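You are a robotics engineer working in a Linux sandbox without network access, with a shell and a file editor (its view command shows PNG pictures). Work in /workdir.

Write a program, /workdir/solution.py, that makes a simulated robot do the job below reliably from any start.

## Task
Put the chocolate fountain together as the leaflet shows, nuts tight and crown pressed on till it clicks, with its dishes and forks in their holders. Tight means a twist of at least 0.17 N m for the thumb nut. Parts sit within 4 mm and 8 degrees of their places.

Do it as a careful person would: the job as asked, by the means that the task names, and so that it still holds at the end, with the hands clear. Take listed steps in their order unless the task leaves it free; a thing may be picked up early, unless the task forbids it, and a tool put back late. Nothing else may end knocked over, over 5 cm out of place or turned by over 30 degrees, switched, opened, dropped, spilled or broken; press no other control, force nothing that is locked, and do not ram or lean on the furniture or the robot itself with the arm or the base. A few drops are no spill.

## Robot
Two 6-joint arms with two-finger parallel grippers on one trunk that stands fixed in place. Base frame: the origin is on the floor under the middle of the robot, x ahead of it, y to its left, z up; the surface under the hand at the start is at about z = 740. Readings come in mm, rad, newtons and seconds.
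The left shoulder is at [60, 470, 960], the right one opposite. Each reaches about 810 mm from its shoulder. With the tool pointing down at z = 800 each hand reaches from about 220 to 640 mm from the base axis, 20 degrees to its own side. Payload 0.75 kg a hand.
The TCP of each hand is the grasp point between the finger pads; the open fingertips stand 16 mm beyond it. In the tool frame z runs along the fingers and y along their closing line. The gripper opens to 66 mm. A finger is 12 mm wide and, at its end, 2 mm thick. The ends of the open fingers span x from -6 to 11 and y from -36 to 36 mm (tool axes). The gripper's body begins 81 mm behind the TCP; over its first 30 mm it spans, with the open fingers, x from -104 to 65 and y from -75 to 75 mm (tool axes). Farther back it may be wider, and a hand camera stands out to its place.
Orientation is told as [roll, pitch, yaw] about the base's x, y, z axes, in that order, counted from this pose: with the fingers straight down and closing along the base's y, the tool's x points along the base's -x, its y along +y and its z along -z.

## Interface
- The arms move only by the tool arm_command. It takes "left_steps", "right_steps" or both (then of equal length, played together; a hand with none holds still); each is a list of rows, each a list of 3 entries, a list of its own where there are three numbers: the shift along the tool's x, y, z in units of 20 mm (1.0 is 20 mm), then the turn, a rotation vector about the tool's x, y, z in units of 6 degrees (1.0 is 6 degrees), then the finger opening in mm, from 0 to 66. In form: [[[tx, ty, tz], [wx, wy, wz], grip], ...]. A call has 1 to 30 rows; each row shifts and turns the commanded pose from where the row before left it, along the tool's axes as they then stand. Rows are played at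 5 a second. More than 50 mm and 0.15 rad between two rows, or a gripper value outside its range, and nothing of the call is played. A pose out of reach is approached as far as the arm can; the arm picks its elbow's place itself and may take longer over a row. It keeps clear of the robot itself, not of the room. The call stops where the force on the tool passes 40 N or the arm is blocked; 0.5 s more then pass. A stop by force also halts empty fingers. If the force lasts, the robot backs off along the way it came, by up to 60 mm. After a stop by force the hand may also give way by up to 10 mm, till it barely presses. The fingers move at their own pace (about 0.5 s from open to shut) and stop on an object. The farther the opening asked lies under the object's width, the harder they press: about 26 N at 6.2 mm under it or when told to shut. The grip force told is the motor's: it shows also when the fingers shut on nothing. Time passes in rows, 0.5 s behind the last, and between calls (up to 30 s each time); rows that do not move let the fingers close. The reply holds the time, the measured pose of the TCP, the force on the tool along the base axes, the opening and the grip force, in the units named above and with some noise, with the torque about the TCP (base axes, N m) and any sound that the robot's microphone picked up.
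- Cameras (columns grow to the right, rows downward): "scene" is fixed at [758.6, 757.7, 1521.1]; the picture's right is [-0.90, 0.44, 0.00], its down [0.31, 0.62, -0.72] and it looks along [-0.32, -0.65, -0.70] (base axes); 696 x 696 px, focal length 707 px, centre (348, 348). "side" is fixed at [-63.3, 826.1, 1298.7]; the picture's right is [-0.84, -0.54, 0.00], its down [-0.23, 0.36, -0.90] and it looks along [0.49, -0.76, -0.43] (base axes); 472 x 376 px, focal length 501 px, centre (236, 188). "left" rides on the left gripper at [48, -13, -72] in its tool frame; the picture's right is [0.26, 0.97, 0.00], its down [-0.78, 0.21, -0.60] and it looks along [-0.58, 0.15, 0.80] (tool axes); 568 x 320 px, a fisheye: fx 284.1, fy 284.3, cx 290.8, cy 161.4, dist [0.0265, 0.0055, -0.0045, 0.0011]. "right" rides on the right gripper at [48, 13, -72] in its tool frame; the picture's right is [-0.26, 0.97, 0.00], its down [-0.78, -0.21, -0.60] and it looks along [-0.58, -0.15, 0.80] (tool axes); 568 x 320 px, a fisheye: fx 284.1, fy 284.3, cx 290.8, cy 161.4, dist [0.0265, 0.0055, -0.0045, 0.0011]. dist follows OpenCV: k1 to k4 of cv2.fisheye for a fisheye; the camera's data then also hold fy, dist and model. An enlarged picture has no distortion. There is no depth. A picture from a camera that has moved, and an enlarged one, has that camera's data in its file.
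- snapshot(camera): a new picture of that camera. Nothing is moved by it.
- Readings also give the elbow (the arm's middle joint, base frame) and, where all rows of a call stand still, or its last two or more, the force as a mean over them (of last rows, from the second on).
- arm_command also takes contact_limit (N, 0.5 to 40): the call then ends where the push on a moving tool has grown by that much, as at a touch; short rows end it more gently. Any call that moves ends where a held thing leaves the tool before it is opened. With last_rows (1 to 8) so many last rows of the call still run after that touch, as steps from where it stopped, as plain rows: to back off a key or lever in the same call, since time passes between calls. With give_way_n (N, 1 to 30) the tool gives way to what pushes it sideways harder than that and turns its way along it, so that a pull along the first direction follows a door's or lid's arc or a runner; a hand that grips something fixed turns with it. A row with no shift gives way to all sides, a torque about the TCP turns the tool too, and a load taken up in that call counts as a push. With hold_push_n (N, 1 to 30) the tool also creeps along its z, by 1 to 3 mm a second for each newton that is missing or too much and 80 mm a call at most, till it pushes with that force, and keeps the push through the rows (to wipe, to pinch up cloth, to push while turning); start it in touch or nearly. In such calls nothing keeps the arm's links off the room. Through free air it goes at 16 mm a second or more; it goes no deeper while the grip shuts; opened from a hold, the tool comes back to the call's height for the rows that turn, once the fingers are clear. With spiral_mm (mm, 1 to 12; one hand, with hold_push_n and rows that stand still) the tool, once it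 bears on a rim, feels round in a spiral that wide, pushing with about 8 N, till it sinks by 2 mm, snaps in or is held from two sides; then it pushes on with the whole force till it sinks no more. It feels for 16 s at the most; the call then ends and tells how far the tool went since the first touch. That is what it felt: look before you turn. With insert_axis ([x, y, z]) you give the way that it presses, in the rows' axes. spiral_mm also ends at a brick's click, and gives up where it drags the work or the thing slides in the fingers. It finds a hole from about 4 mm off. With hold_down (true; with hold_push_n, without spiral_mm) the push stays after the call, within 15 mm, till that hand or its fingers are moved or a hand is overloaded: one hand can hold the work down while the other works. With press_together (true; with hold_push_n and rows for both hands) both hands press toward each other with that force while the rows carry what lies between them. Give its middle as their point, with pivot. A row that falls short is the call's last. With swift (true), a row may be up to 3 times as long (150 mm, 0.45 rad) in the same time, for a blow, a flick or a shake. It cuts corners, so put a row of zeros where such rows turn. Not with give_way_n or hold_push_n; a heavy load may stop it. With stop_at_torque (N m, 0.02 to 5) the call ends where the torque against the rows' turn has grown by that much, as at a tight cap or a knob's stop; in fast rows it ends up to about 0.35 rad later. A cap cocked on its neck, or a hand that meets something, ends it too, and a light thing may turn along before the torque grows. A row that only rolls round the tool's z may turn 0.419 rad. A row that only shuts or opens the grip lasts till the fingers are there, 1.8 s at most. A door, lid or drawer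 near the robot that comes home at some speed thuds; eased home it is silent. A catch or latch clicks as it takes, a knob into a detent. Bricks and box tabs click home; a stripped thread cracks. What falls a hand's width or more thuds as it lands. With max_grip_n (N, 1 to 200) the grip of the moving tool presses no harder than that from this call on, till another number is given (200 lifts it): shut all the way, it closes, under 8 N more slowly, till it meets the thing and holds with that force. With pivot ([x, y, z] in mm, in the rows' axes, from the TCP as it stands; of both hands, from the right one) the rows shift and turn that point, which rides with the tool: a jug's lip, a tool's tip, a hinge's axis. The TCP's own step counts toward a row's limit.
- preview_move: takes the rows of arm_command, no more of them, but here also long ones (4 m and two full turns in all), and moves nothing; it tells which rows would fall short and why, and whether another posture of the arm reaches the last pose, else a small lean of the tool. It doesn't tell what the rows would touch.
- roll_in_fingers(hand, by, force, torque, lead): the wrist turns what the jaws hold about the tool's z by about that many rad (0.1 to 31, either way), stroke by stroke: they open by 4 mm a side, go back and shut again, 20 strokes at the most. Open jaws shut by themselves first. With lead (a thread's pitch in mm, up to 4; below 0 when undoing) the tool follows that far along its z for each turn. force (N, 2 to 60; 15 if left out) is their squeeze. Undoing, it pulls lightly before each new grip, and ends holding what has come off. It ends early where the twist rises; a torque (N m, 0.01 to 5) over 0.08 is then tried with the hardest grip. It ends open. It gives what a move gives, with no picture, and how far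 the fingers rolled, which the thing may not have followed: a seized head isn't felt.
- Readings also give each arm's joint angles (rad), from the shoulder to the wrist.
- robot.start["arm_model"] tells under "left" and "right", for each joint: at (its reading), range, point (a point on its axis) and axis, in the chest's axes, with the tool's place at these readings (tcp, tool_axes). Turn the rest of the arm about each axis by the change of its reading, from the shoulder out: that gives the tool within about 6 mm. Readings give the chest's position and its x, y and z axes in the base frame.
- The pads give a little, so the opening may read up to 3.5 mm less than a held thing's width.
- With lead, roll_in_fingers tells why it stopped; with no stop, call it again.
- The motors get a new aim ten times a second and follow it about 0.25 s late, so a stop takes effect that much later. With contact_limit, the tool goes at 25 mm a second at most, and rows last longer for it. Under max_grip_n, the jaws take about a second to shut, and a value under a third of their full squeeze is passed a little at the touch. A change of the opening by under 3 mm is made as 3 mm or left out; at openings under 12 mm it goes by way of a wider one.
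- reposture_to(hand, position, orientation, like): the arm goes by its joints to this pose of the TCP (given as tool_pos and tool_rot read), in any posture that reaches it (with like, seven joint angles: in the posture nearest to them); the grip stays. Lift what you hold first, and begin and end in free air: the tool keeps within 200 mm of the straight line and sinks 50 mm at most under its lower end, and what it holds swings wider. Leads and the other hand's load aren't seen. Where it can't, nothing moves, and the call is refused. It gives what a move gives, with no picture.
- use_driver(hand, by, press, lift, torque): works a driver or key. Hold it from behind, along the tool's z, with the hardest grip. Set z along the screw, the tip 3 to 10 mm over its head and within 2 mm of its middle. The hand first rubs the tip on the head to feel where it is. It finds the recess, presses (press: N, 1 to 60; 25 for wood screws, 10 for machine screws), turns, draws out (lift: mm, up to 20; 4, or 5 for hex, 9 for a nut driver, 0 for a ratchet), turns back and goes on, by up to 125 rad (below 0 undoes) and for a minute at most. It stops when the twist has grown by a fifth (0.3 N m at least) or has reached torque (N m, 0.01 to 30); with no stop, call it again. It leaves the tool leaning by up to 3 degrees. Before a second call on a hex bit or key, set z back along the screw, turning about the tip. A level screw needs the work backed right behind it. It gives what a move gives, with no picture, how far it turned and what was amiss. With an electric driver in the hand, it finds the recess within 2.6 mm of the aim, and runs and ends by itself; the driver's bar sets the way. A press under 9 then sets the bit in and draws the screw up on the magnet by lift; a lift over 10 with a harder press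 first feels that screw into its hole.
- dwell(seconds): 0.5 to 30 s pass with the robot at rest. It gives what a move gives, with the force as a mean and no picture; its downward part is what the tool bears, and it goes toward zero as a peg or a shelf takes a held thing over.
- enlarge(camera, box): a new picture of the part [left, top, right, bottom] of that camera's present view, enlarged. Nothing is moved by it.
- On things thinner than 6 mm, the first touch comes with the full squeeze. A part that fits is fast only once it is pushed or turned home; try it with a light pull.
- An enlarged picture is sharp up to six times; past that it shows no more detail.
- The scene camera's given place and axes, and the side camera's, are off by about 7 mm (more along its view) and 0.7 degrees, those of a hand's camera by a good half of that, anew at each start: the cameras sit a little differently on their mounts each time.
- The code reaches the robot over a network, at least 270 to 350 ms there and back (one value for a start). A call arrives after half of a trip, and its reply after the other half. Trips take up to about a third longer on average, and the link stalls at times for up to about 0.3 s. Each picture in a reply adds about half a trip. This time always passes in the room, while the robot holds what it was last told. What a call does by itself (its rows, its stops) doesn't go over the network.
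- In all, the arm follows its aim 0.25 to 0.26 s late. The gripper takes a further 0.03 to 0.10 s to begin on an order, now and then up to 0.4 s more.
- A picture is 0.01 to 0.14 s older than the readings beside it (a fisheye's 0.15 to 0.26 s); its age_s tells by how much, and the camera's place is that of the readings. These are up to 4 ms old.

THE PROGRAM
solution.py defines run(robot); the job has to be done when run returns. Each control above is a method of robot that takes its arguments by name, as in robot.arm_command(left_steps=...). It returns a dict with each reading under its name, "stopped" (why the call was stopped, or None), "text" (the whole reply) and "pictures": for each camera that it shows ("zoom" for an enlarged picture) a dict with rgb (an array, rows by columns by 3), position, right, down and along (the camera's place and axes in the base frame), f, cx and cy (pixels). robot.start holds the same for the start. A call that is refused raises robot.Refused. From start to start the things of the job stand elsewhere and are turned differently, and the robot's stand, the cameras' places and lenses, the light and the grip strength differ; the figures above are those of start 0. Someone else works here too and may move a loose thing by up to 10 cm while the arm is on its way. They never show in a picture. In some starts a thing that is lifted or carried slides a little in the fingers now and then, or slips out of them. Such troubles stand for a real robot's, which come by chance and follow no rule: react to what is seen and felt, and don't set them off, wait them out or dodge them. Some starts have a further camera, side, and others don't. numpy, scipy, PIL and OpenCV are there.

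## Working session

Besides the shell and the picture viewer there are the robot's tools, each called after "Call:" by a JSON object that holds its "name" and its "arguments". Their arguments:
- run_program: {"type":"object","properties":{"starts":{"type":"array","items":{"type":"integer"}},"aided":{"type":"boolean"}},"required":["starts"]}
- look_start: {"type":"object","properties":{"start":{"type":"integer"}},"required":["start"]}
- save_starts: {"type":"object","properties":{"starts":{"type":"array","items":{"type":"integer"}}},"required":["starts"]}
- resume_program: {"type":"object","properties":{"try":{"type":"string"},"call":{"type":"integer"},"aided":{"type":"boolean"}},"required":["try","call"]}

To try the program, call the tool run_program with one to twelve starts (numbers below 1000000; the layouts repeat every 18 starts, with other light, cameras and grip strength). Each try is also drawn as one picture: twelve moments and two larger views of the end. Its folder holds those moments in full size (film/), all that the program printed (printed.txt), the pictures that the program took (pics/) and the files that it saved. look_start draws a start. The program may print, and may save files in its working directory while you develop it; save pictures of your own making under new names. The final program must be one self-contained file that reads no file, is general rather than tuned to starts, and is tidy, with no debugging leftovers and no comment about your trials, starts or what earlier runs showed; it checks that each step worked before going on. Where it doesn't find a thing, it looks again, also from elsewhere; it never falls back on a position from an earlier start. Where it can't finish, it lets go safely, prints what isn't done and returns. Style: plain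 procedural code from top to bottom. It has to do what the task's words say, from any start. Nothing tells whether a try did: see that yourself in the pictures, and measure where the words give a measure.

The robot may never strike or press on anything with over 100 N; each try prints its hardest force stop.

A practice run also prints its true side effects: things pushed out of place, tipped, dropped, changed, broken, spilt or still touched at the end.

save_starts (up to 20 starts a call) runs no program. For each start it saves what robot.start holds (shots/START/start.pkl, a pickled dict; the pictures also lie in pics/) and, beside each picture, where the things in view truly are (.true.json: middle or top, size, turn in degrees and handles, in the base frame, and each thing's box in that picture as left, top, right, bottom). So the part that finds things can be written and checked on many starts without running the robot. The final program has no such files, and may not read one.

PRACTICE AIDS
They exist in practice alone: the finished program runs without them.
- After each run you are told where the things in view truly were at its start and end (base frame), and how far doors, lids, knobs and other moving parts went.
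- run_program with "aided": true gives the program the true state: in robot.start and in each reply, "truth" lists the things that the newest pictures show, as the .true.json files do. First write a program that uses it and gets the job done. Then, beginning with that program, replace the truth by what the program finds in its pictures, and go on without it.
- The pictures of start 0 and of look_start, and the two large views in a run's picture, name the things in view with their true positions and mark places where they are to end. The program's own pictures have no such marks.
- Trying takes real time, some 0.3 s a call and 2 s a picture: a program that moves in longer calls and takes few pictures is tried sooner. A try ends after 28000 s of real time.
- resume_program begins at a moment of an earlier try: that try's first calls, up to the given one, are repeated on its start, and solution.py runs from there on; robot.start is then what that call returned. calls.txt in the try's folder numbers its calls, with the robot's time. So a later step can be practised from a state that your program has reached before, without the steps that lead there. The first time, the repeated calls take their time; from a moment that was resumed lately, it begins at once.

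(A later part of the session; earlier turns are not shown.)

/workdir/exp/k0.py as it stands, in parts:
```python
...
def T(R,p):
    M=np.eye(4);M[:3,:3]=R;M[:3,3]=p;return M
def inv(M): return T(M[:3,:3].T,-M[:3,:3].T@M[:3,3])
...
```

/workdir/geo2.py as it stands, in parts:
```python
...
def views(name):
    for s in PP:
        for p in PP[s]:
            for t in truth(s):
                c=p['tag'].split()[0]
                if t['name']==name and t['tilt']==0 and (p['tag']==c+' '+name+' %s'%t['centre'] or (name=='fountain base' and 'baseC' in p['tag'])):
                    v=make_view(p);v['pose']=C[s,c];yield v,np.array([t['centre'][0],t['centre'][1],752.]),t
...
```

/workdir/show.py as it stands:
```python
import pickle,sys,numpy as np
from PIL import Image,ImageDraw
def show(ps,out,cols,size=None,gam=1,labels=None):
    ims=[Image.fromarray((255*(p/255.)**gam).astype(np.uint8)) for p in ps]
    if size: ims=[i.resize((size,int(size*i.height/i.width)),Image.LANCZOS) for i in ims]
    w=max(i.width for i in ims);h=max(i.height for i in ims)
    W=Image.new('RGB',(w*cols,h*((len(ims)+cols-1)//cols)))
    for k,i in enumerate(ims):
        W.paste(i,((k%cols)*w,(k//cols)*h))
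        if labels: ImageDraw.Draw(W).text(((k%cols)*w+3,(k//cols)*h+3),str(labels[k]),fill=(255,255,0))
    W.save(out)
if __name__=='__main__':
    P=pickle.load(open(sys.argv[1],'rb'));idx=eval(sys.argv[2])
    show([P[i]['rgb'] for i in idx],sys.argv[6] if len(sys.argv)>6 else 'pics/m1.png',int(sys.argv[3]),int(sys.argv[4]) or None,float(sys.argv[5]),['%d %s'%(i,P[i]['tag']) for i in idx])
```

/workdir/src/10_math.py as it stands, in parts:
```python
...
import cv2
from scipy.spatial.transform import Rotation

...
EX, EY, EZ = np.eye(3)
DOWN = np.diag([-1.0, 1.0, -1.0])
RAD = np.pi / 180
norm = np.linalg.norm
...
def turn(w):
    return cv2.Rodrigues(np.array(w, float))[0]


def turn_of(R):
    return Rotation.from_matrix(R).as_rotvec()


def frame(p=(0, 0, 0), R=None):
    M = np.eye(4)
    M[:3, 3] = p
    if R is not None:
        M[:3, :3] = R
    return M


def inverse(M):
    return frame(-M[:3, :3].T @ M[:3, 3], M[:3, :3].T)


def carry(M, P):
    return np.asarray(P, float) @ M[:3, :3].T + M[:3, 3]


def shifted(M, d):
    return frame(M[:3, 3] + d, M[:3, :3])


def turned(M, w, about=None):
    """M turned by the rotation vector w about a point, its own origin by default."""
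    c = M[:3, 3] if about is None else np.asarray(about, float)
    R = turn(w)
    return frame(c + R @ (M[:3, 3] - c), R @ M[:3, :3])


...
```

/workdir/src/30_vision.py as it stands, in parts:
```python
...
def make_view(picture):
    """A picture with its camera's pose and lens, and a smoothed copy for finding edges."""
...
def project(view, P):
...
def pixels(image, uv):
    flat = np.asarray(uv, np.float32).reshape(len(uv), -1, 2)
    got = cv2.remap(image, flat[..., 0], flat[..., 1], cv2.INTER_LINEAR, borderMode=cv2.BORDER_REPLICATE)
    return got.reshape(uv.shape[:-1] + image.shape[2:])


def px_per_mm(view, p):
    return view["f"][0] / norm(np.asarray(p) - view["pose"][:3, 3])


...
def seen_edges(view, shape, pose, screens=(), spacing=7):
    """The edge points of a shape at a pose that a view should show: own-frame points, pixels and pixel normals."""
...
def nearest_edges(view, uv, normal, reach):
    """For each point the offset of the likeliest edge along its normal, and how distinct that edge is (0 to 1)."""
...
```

View /workdir/pics/m1.png

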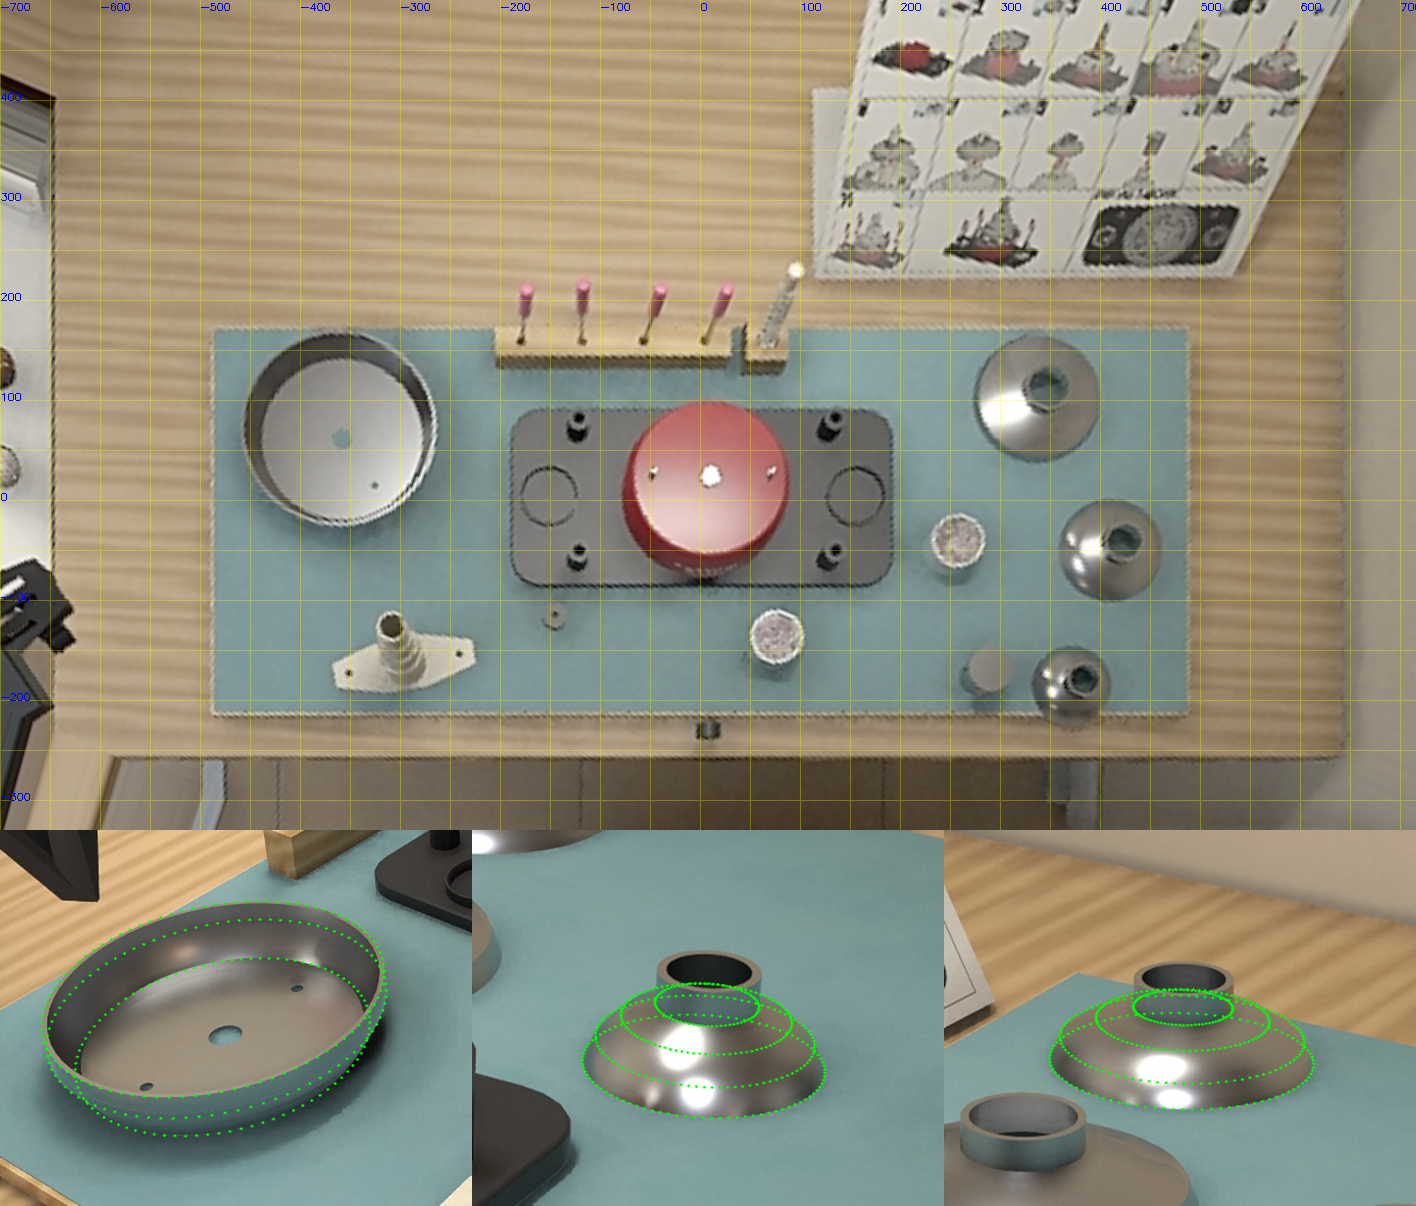

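```bash
cd /workdir
cat > src/20_shapes.py <<'EOF'


# ---------------------------------------------------------------- shapes (mm, z up from the foot)

def make_shape(rings=(), sides=(), lines=(), cones=(), hulls=(), middle=(0, 0, 0), **more):
    """Edges to look for (rings, outlines of cones, lines) and surfaces that hide things (cones, convex hulls)."""
    return dict(more, rings=np.array(rings, float).reshape(-1, 4), sides=np.array(sides, float).reshape(-1, 6),
                lines=np.array(lines, float).reshape(-1, 2, 3), cones=np.array(cones, float).reshape(-1, 6),
                hulls=list(hulls), middle=np.array(middle, float))


def lathe(profile, x=0, y=0):
    return [(x, y, *a, *b) for a, b in zip(profile, profile[1:])]


def rings_at(points, x=0, y=0):
    return [(x, y, r, z) for r, z in points]


def outline(corners, z):
    return [((*corners[i - 1], z), (*corners[i], z)) for i in range(len(corners))]


def hull(points):
    return np.unique(np.round(ConvexHull(np.array(points, float)).equations, 6), axis=0)


def prism(corners, z0, z1):
    return hull([(*p, z) for p in corners for z in (z0, z1)])


def oblong(x0, x1, y0, y1):
    return [(x0, y0), (x1, y0), (x1, y1), (x0, y1)]


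def turned_part(profile, rings, sides, **more):
    return make_shape(rings_at([profile[i] for i in rings]), [lathe(profile)[i] for i in sides], cones=lathe(profile),
                      middle=(0, 0, max(z for _, z in profile) / 2), profile=profile, **more)


STUDS = [(0, 56), (0, -56)]
RINGS = [(0, 152), (0, -152)]
SOCKETS = [(64, 124), (-64, 124), (64, -124), (-64, -124)]
RACK_HOLES = [(0, 0), (0, 60), (0, 120), (0, 180)]
AUGER_HOLE = (0, -60)
TRAY_TOP, SOCKET_TOP, MOTOR_TOP, STUD_TOP, FLANGE_TOP, TOWER_TOP = 12, 52, 70, 92, 78, 243
MAT_THICKNESS = 12


def base_shape():
    tray = [(sx * 58.2 + 29.3 * np.cos(a), sy * 160.5 + 29.3 * np.sin(a))
            for k, (sx, sy) in enumerate(((1, 1), (-1, 1), (-1, -1), (1, -1)))
            for a in (k + np.linspace(0, 1, 5)) * np.pi / 2]
    rings, sides = rings_at([(79.9, TRAY_TOP), (74.35, 68.45), (8.9, 74.9)]), []
    cones = lathe([(79.9, TRAY_TOP), (79.9, 52), (74.35, 68.45), (72, MOTOR_TOP), (8.9, MOTOR_TOP), (8.9, 74.9), (0, 74.9)])
    for x, y in STUDS:
        sides += lathe([(2.95, MOTOR_TOP + 2), (2.95, STUD_TOP - 2)], x, y)
        cones += lathe([(2.9, MOTOR_TOP), (2.9, STUD_TOP)], x, y)
    for x, y in RINGS:
        wall = [(26.6, TRAY_TOP), (27.7, 19.8), (28.9, 19.2), (29.4, TRAY_TOP)]
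        rings += rings_at(wall, x, y)
        cones += lathe(wall, x, y)
    for x, y in SOCKETS:
        post = [(10.75, TRAY_TOP), (10.75, SOCKET_TOP), (6, SOCKET_TOP), (0, SOCKET_TOP)]
        rings += rings_at(post[:3], x, y)
        sides += lathe(post, x, y)[:1]
        cones += lathe(post, x, y)
    return make_shape(rings, sides, outline(tray, 11.3), cones, [prism(np.array(tray) * 0.995, 0, 11)], (0, 0, 30))


def rack_shape():
    bar, block = oblong(-14.05, 14.05, -25.1, 205.1), oblong(-20.05, 20.05, -80.05, -39.95)
    return make_shape([(x, y, 4.85, 35) for x, y in RACK_HOLES] + [(*AUGER_HOLE, 10.5, 40)], [],
                      outline(bar, 35) + outline(block, 40), [], [prism(bar, 0, 35), prism(block, 0, 40)], (0, 60, 35))


def bowl_shape():
    shape = turned_part([(0, 3), (9.55, 3), (80, 3), (92.35, 22), (92.35, 36), (95, 36), (95, 22), (83, 0)], [1, 2, 4, 5], [])
    shape["rings"] = np.vstack([shape["rings"], [(x, y, 3.55, 3) for x, y in STUDS]])
    return shape


def tower_shape():
    shape = turned_part([(22, 5), (22, 64.9), (19, 64.9), (19, 100.9), (16, 100.9), (16, 136.9), (13.45, 136.9),
                         (13.45, 170), (11, 170)], [1, 3, 5, 7, 8], [0, 2, 4, 6])
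    flange = [(-12, 70), (12, 70), (26, 20), (26, -20), (12, -70), (-12, -70), (-26, -20), (-26, 20)]
    shape["rings"] = np.vstack([shape["rings"], [(x, y, 3.5, 5) for x, y in STUDS]])
    return dict(shape, lines=np.array(outline(flange, 5), float), hulls=[prism(flange, 0, 5)])


def tier_shape(skirt, bore):
    return turned_part([(skirt - 0.1, 0), (skirt - 4.05, 9), ((skirt + bore) / 2, 17), (bore + 3.05, 22), (bore + 3.05, 34),
                        (bore, 34)], [0, 3, 4, 5] + [1] * (skirt > 60), [3])


SHAPES = {
    "base": base_shape(),
    "rack": rack_shape(),
    "bowl": bowl_shape(),
    "tower": tower_shape(),
    "nut": turned_part([(3.25, 0), (12.2, 0), (12.2, 14), (3.25, 14)], [0, 1, 2, 3], [1]),
    "auger": turned_part([(4.45, 0), (4.45, 148), (6.5, 150), (6.5, 185.5), (0, 185.5)], [3], [0, 2]),
    "large tier": tier_shape(64, 19.5),
    "medium tier": tier_shape(52, 16.5),
    "small tier": tier_shape(40, 14),
    "crown": turned_part([(17.5, 0), (17.5, 35), (21.45, 40), (21.45, 46), (0, 46)], [0, 2, 3], [0, 2]),
    "dish": turned_part([(25.4, 1.35), (25.5, 36), (22.85, 36), (0, 36)], [0, 1, 2], [0]),
    "fork": turned_part([(1.75, 0), (1.75, 100), (5.85, 104), (5.85, 157), (0, 157)], [3], [0, 2]),
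}
EOF
sed -i 's/^from scipy.spatial.transform import Rotation/from scipy.spatial import ConvexHull\nfrom scipy.spatial.transform import Rotation/' src/10_math.py
cat >> src/30_vision.py <<'EOF'


def nudged(pose, x, about):
    """The pose after a shift x[:3] and a turn x[3:] about a point."""
    return shifted(turned(pose, x[3:], about), x[:3])


def pixel_rates(view, W, about):
    """How the pixels of points move with a shift and a turn about a point: n x 2 x 6."""
    uv = project(view, W)
    J = np.stack([(project(view, W + 0.05 * e) - uv) / 0.05 for e in np.eye(3)], 2)
    return np.concatenate([J, np.cross((W - about)[:, None], J)], 2)


def edge_maps(view, tolerance):
    """For eight directions, where the picture has an edge across that direction within some pixels."""
    level = int(np.clip(np.log2(max(tolerance, 1) / 1.5), 0, 2))
    if ("maps", level) not in view:
        image = view["soft"]
        for _ in range(max(level - 1, 0)):
            image = cv2.pyrDown(image)
        gx, gy = cv2.Sobel(image, -1, 1, 0) / 8, cv2.Sobel(image, -1, 0, 1) / 8
        g = [norm(gx * np.float32(np.cos(a)) + gy * np.float32(np.sin(a)), axis=2) for a in np.arange(8) * np.pi / 8]
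        maps = []
        for k in range(8):
            own = np.maximum(g[k] - 1.5 * g[k - 4], 0) ** 2
            own = cv2.GaussianBlur(own / (own + 2.5 ** 2), (0, 0), 1.0)
            maps.append(cv2.GaussianBlur(cv2.dilate(own, np.ones((3, 3))), (0, 0), 1.0 + 0.8 * (level > 0)))
        view["maps", level] = np.stack(maps)
    return view["maps", level], 2 ** max(level - 1, 0)


def vote(view, shape, pose, moves, about, grain, screens=(), most=260):
    """How well the shape's edges meet the picture's after each of many small moves; grain (mm) is their spacing."""
    P, uv, normal, _ = seen_edges(view, shape, pose, screens)
    if len(P) < 8:
        return np.zeros(len(moves))
    some = slice(None, None, int(np.ceil(len(P) / most)))
    P, uv, normal = P[some], uv[some], normal[some]
    maps, shrink = edge_maps(view, grain * px_per_mm(view, carry(pose, shape["middle"])))
    J = pixel_rates(view, carry(pose, P), about).astype(np.float32)
    direction = np.round(np.arctan2(normal[:, 1], normal[:, 0]) * 8 / np.pi).astype(int) % 8
    col, row = (np.clip(((uv[:, k:k + 1] + J[:, k] @ moves.T.astype(np.float32)) / shrink + 0.5).astype(np.int32),
                        0, maps.shape[2 - k] - 1) for k in (0, 1))
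    return maps[direction[:, None], row, col].mean(0)


def move_grid(*axes):
    """All sums of multiples of some moves; each axis is (move as six numbers, extent, step)."""
    ticks = [np.arange(-int(np.ceil(extent / step)), int(np.ceil(extent / step)) + 1) * step for _, extent, step in axes]
    return np.stack(np.meshgrid(*ticks, indexing="ij"), -1).reshape(-1, len(axes)) @ np.array([a[0] for a in axes])


def as_shift(d):
    return np.append(d, np.zeros(3))


def as_turn(w):
    return np.append(np.zeros(3), w)


def best_moves(moves, scores, count, apart, lever):
    """The best-scoring moves that differ from each other; lever (mm) weighs turns against shifts."""
    scores, weights, found = scores.copy(), np.repeat([1.0, lever], 3), []
    while len(found) < count and scores.max() > 0:
        found.append(moves[scores.argmax()])
        scores[norm((moves - found[-1]) * weights, axis=1) < apart] = 0
    return found


def fit(parts, pose, views, spread, about=None, reaches=(3, 2, 1.2, 0.8, 0.6), screens=(), prior=None):
    """Fit a rigid group of shapes, given as (shape, pose within the group), to the edges in some views.

    spread is how far the pose may be from the prior (three shifts, three turns about a point). Gives the pose, the share
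    of edge points that were found, their number, and the remaining uncertainty as a covariance."""
    prior = pose if prior is None else prior
    anchor = parts[0][0]["middle"] if about is None else carry(inverse(pose), about)
    stiffness = np.diag(1 / np.array(spread, float) ** 2)
    found, count, H = 0.0, 0, stiffness
    for reach in reaches:
        about = carry(pose, anchor)
        rows = []
        for view in views:
            own = []
            for k, (shape, within) in enumerate(parts):
                others = [(s, pose @ M) for i, (s, M) in enumerate(parts) if i != k]
                P, uv, normal, _ = seen_edges(view, shape, pose @ within, others + list(screens))
                if len(P):
                    W = carry(pose @ within, P)
                    scale = view["f"][0] / norm(W - view["pose"][:3, 3], axis=1)
                    span = max(2, int(round(reach * np.median(scale))))
                    offset, distinct = nearest_edges(view, uv, normal, span)
                    J = np.einsum("ni,nij->nj", normal, pixel_rates(view, W, about))
                    own.append(np.column_stack([J, offset, distinct, 0 * offset + max(0.6, span / 3), np.hypot(0.4, 0.12 * scale)]))
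            if own:
                own = np.vstack(own)
                own[:, 9] *= np.sqrt(1 + len(own) / 40)
                rows.append(own)
        if not rows:
            return {"pose": pose, "found": 0.0, "count": 0, "cov": np.linalg.inv(stiffness)}
        rows = np.vstack(rows)
        J, (offset, distinct, slack, noise) = rows[:, :6], rows[:, 6:].T
        home = np.append(carry(prior, anchor) - about, turn_of(prior[:3, :3] @ pose[:3, :3].T))
        x = np.zeros(6)
        for wide in (2.0, 1.0, 1.0):
            weight = distinct / (1 + ((offset - J @ x) / (wide * slack)) ** 2) ** 2 / noise ** 2
            H = J.T @ (J * weight[:, None]) + stiffness
            x = np.linalg.solve(H, J.T @ (weight * offset) + stiffness @ home)
        pose = nudged(pose, x, about)
        found, count = np.mean(distinct / (1 + ((offset - J @ x) / (1.5 * slack)) ** 4)), len(rows)
    return {"pose": pose, "found": found, "count": count, "cov": np.linalg.inv(H)}
EOF
cat > geo0.py <<'EOF'
import pickle,json,glob,time,sys
for f in sorted(glob.glob('src/*.py')): exec(compile(open(f).read(),f,'exec'))
from show import show
np.set_printoptions(suppress=True,linewidth=200,precision=2)
shp=make_shape
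def truth(s):
    allt={}
    for f in glob.glob(f'shots/{s}/pics/*.true.json'):
        for x in json.load(open(f))['things']: allt[(x['name'],tuple(x['centre']))]=x
    return list(allt.values())
def draw(v,uvs,im=None,col=(0,255,0)):
    im=v['rgb'].copy() if im is None else im
    for p in uvs:
        if abs(p[0])<5000 and abs(p[1])<5000: cv2.circle(im,(int(round(p[0]*16)),int(round(p[1]*16))),12,col,-1,cv2.LINE_AA,4)
    return im
def rpose(r,h):
    a=r[h+'_tool_rot'];return frame(r[h+'_tool_pos'],turn(EZ*a[2])@turn(EY*a[1])@turn(EX*a[0])@DOWN)
EOF
cat > t1.py <<'EOF'
exec(open('geo0.py').read())
P=pickle.load(open('runs/007_start0/pics.pkl','rb'));B=frame([515,30,752]);parts=[(SHAPES['base'],np.eye(4)),(SHAPES['rack'],frame([145,0,0]))]
ims=[]
for i in (35,37,39,41,43,45,57,59,61):
    p=P[i];v=make_view(p);h=p['tag'].split()[0];t0=time.time()
    C=v['pose'];eye=C[:3,3];g=1.0*RAD
    mv=move_grid((as_turn(C[:3,0]),8*RAD,g*.7),(as_turn(C[:3,1]),8*RAD,g*.7),(as_turn(C[:3,2]),6*RAD,2*g))
    sc=vote(v,SHAPES['base'],B,mv,eye,4)
    res=[fit(parts,nudged(B,m,eye),[v],[20]*3+[0.1]*3,reaches=(8,6,4,3,2,1.2,0.8)) for m in best_moves(mv,sc,3,8,250)]
    r=max(res,key=lambda r:r['found']);Ct=B@inverse(r['pose'])@C;Tr=rpose(p['r'],h);Tt=Ct@inverse(C)@Tr
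    print(i,h,['%.2f'%x['found'] for x in res],'tcp',Tr[:3,3],'err',Tt[:3,3]-Tr[:3,3],'rot(tool axes)',turn_of(Tr[:3,:3].T@Tt[:3,:3])/RAD,'sd',np.sqrt(np.diag(r['cov']))*[1,1,1,57,57,57],'%.1fs'%(time.time()-t0))
    ims.append(draw(v,np.vstack([seen_edges(v,s,r['pose']@M)[1] for s,M in parts])))
show(ims[:3]+ims[6:],'pics/m1.png',3,None,0.7)
EOF
python3 t1.py
```

```text
35 left ['0.56', '0.56', '0.48'] tcp [427.2 171.1 962.6] err [ 0.65 -9.13 -4.71] rot(tool axes) [ 0.2  -1.64  0.49] sd [0.27 0.13 0.45 0.13 0.16 0.09] 0.4s
37 left ['0.60', '0.33', '0.30'] tcp [400.7 149.2 988.7] err [ 1.17 -9.69 -0.66] rot(tool axes) [ 0.38 -1.59  0.41] sd [0.23 0.13 0.34 0.12 0.14 0.09] 0.4s
39 left ['0.65', '0.65', '0.36'] tcp [380.6 249.4 925. ] err [ 0.59 -6.85  0.01] rot(tool axes) [-1.28 -1.13  0.51] sd [0.33 0.29 0.31 0.1  0.11 0.09] 0.4s
41 left ['0.54', '0.54', '0.54'] tcp [ 478.8  299.  1003.6] err [ 0.53 -6.32 -2.31] rot(tool axes) [-0.65 -1.4   0.57] sd [0.32 0.44 0.64 0.14 0.22 0.11] 0.4s
43 left ['0.66', '0.66', '0.46'] tcp [ 347.8   61.8 1002.5] err [ 2.28 -8.64 -1.1 ] rot(tool axes) [ 1.19 -0.75  0.37] sd [0.24 0.17 0.32 0.13 0.13 0.11] 0.4s
45 left ['0.57', '0.57', '0.43'] tcp [430.4 167.8 966.7] err [ 0.79 -9.03 -4.27] rot(tool axes) [ 0.19 -1.65  0.49] sd [0.25 0.13 0.45 0.13 0.17 0.09] 0.4s
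57 right ['0.60', '0.60', '0.42'] tcp [ 398.5 -134.5  963.2] err [-3.22 -4.11  4.28] rot(tool axes) [ 1.56 -0.37  2.95] sd [0.41 0.27 0.57 0.13 0.18 0.09] 0.4s
59 right ['0.61', '0.61', '0.27'] tcp [ 381.9 -100.   990.7] err [-5.49 -4.73  1.95] rot(tool axes) [ 1.32 -0.49  2.57] sd [0.3  0.19 0.45 0.13 0.15 0.1 ] 0.4s
61 right ['0.59', '0.59', '0.34'] tcp [ 349.4 -148.6  925.2] err [-5.26 -5.87  0.68] rot(tool axes) [ 0.86 -0.05  2.23] sd [0.47 0.32 0.39 0.1  0.13 0.12] 0.4s
```

View /workdir/pics/m1.png

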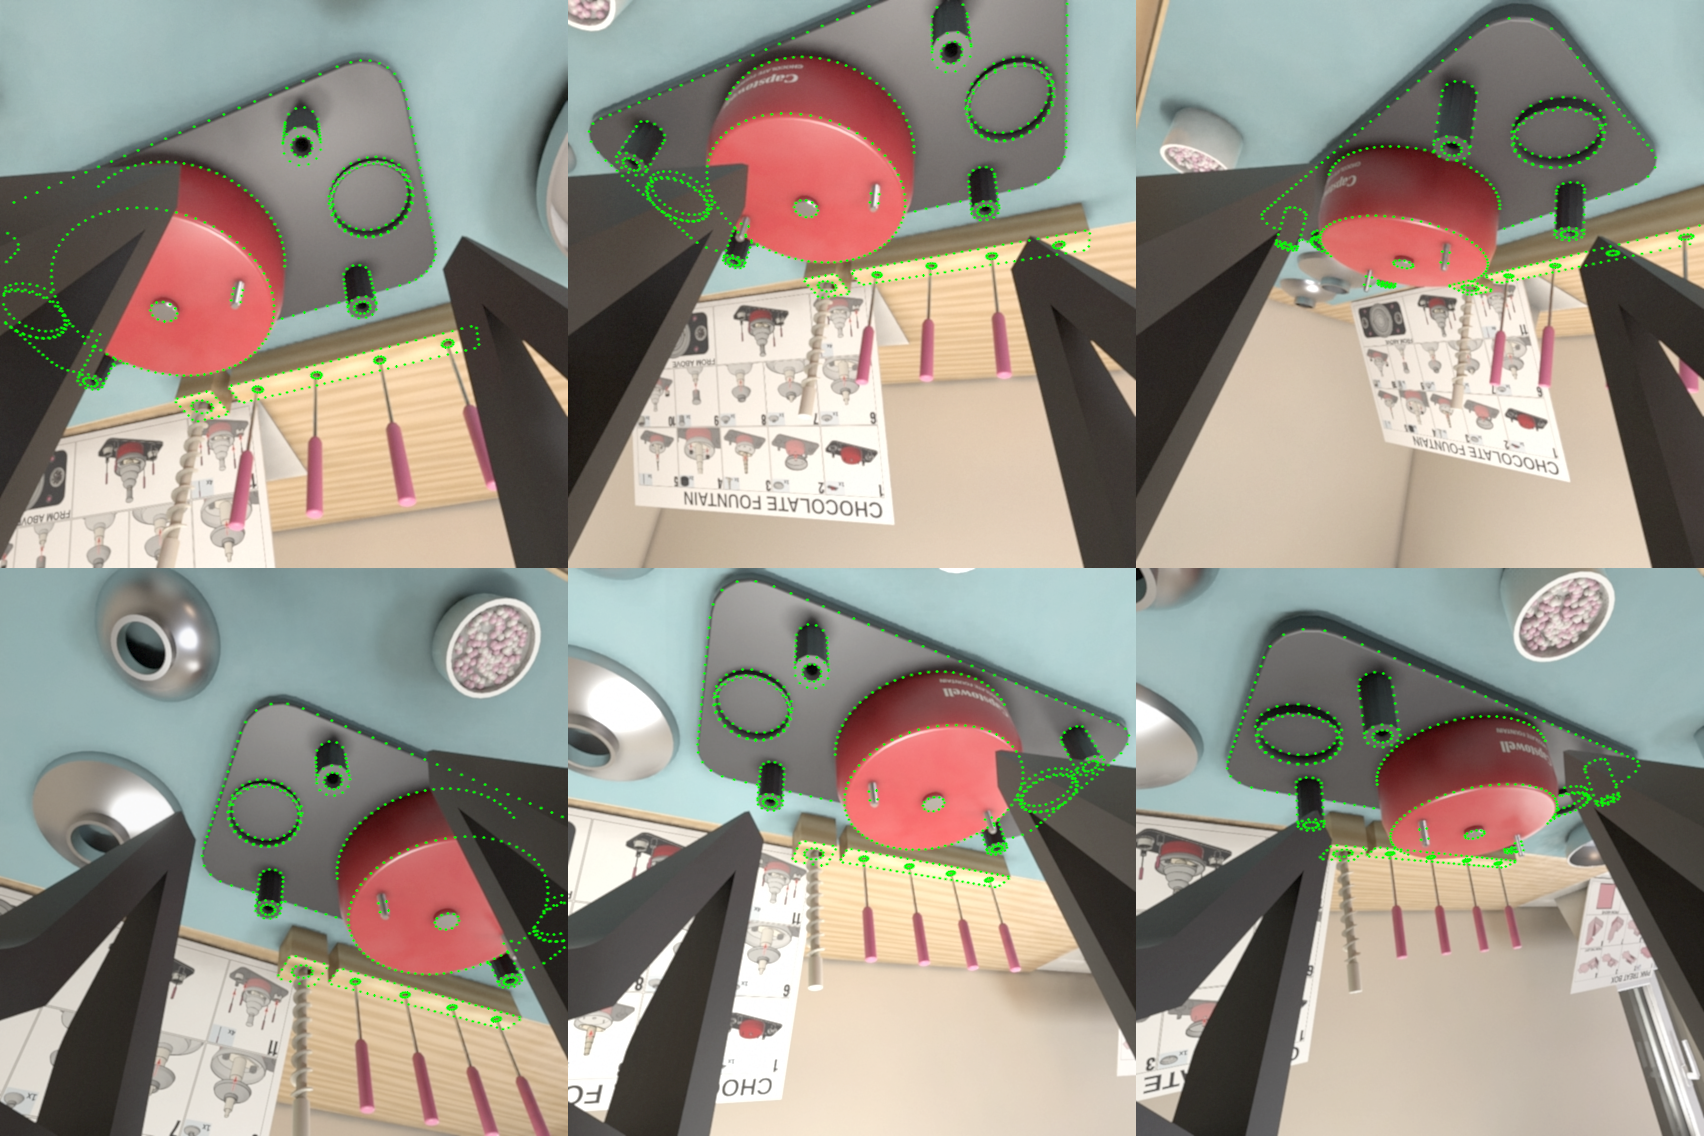

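```bash
cd /workdir && ls -la && wc -l src/* exp/* && cat src/10_math.py
```

```text
total 106768
drwxr-xr-x  8 agent agent      4096 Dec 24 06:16 .
drwxr-xr-x 22 root  root       4096 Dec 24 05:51 ..
-rw-r--r--  1 agent agent      2248 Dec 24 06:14 G.json
-rw-r--r--  1 agent agent      2341 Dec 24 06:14 G_out.json
-rw-r--r--  1 agent agent       813 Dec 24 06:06 an1.py
-rw-r--r--  1 agent agent      1129 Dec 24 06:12 cams0.pkl
drwxr-xr-x  2 agent agent      4096 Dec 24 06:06 exp
-rw-r--r--  1 agent agent       768 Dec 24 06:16 geo0.py
-rw-r--r--  1 agent agent      1708 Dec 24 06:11 geo1.py
-rw-r--r--  1 agent agent      1616 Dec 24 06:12 geo2.py
-rw-r--r--  1 agent agent      1963 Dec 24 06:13 geo3.py
-rw-r--r--  1 agent agent 109219119 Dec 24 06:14 geo4.pkl
-rw-r--r--  1 agent agent      7617 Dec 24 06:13 geo4.py
-rw-r--r--  1 agent agent      2382 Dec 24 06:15 geo5.py
-rw-r--r--  1 agent agent       654 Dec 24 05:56 mont.py
drwxr-xr-x  2 agent agent      4096 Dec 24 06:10 pics
-rw-r--r--  1 agent agent      1274 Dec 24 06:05 plot.py
drwxr-xr-x 11 agent agent      4096 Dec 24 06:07 runs
drwxr-xr-x 20 agent agent      4096 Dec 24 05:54 shots
-rw-r--r--  1 agent agent       871 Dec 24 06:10 show.py
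-rw-r--r--  1 agent agent      6393 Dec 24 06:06 solution.py
drwxr-xr-x  2 agent agent      4096 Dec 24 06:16 src
drwxr-xr-x  3 agent agent      4096 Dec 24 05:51 start0
-rw-r--r--  1 agent agent       995 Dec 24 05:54 survey.py
-rw-r--r--  1 agent agent      1036 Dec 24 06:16 t1.py
   83 src/10_math.py
  109 src/20_shapes.py
  276 src/30_vision.py
   16 exp/e1.py
   32 exp/e2.py
   40 exp/e3.py
   76 exp/k0.py
  632 total
import numpy as np
import cv2
from scipy.spatial import ConvexHull
from scipy.spatial.transform import Rotation


# ---------------------------------------------------------------- frames

EX, EY, EZ = np.eye(3)
DOWN = np.diag([-1.0, 1.0, -1.0])
RAD = np.pi / 180
norm = np.linalg.norm


def unit(v):
    return v / np.maximum(norm(v, axis=-1, keepdims=True), 1e-12)


def turn(w):
    return cv2.Rodrigues(np.array(w, float))[0]


def turn_of(R):
    return Rotation.from_matrix(R).as_rotvec()


def frame(p=(0, 0, 0), R=None):
    M = np.eye(4)
    M[:3, 3] = p
    if R is not None:
        M[:3, :3] = R
    return M


def inverse(M):
    return frame(-M[:3, :3].T @ M[:3, 3], M[:3, :3].T)


def carry(M, P):
    return np.asarray(P, float) @ M[:3, :3].T + M[:3, 3]


def shifted(M, d):
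    return frame(M[:3, 3] + d, M[:3, :3])


def turned(M, w, about=None):
    """M turned by the rotation vector w about a point, its own origin by default."""
    c = M[:3, 3] if about is None else np.asarray(about, float)
    R = turn(w)
    return frame(c + R @ (M[:3, 3] - c), R @ M[:3, :3])


def upright(p, yaw=0.0):
    return frame(p, turn(EZ * yaw))


def yaw_of(M):
    return np.arctan2(M[1, 0], M[0, 0])


def lean_of(M):
    return np.arccos(np.clip(M[2, 2], -1, 1))


def wrap(a, period=2 * np.pi):
    return (a + period / 2) % period - period / 2


def swing(a, b):
    """The smallest rotation vector that takes direction a to direction b."""
    c = np.cross(a, b)
    return unit(c) * np.arctan2(norm(c), np.dot(a, b))


def blend(A, B, t):
    w = turn_of(B[:3, :3] @ A[:3, :3].T)
    return frame(A[:3, 3] + t * (B[:3, 3] - A[:3, 3]), turn(t * w) @ A[:3, :3])


def tool_axes(heading, tilt):
    """Fingers tilted up from straight down toward a heading, closing along a level line."""
    return turn(EZ * heading) @ turn(-EY * tilt) @ DOWN
```

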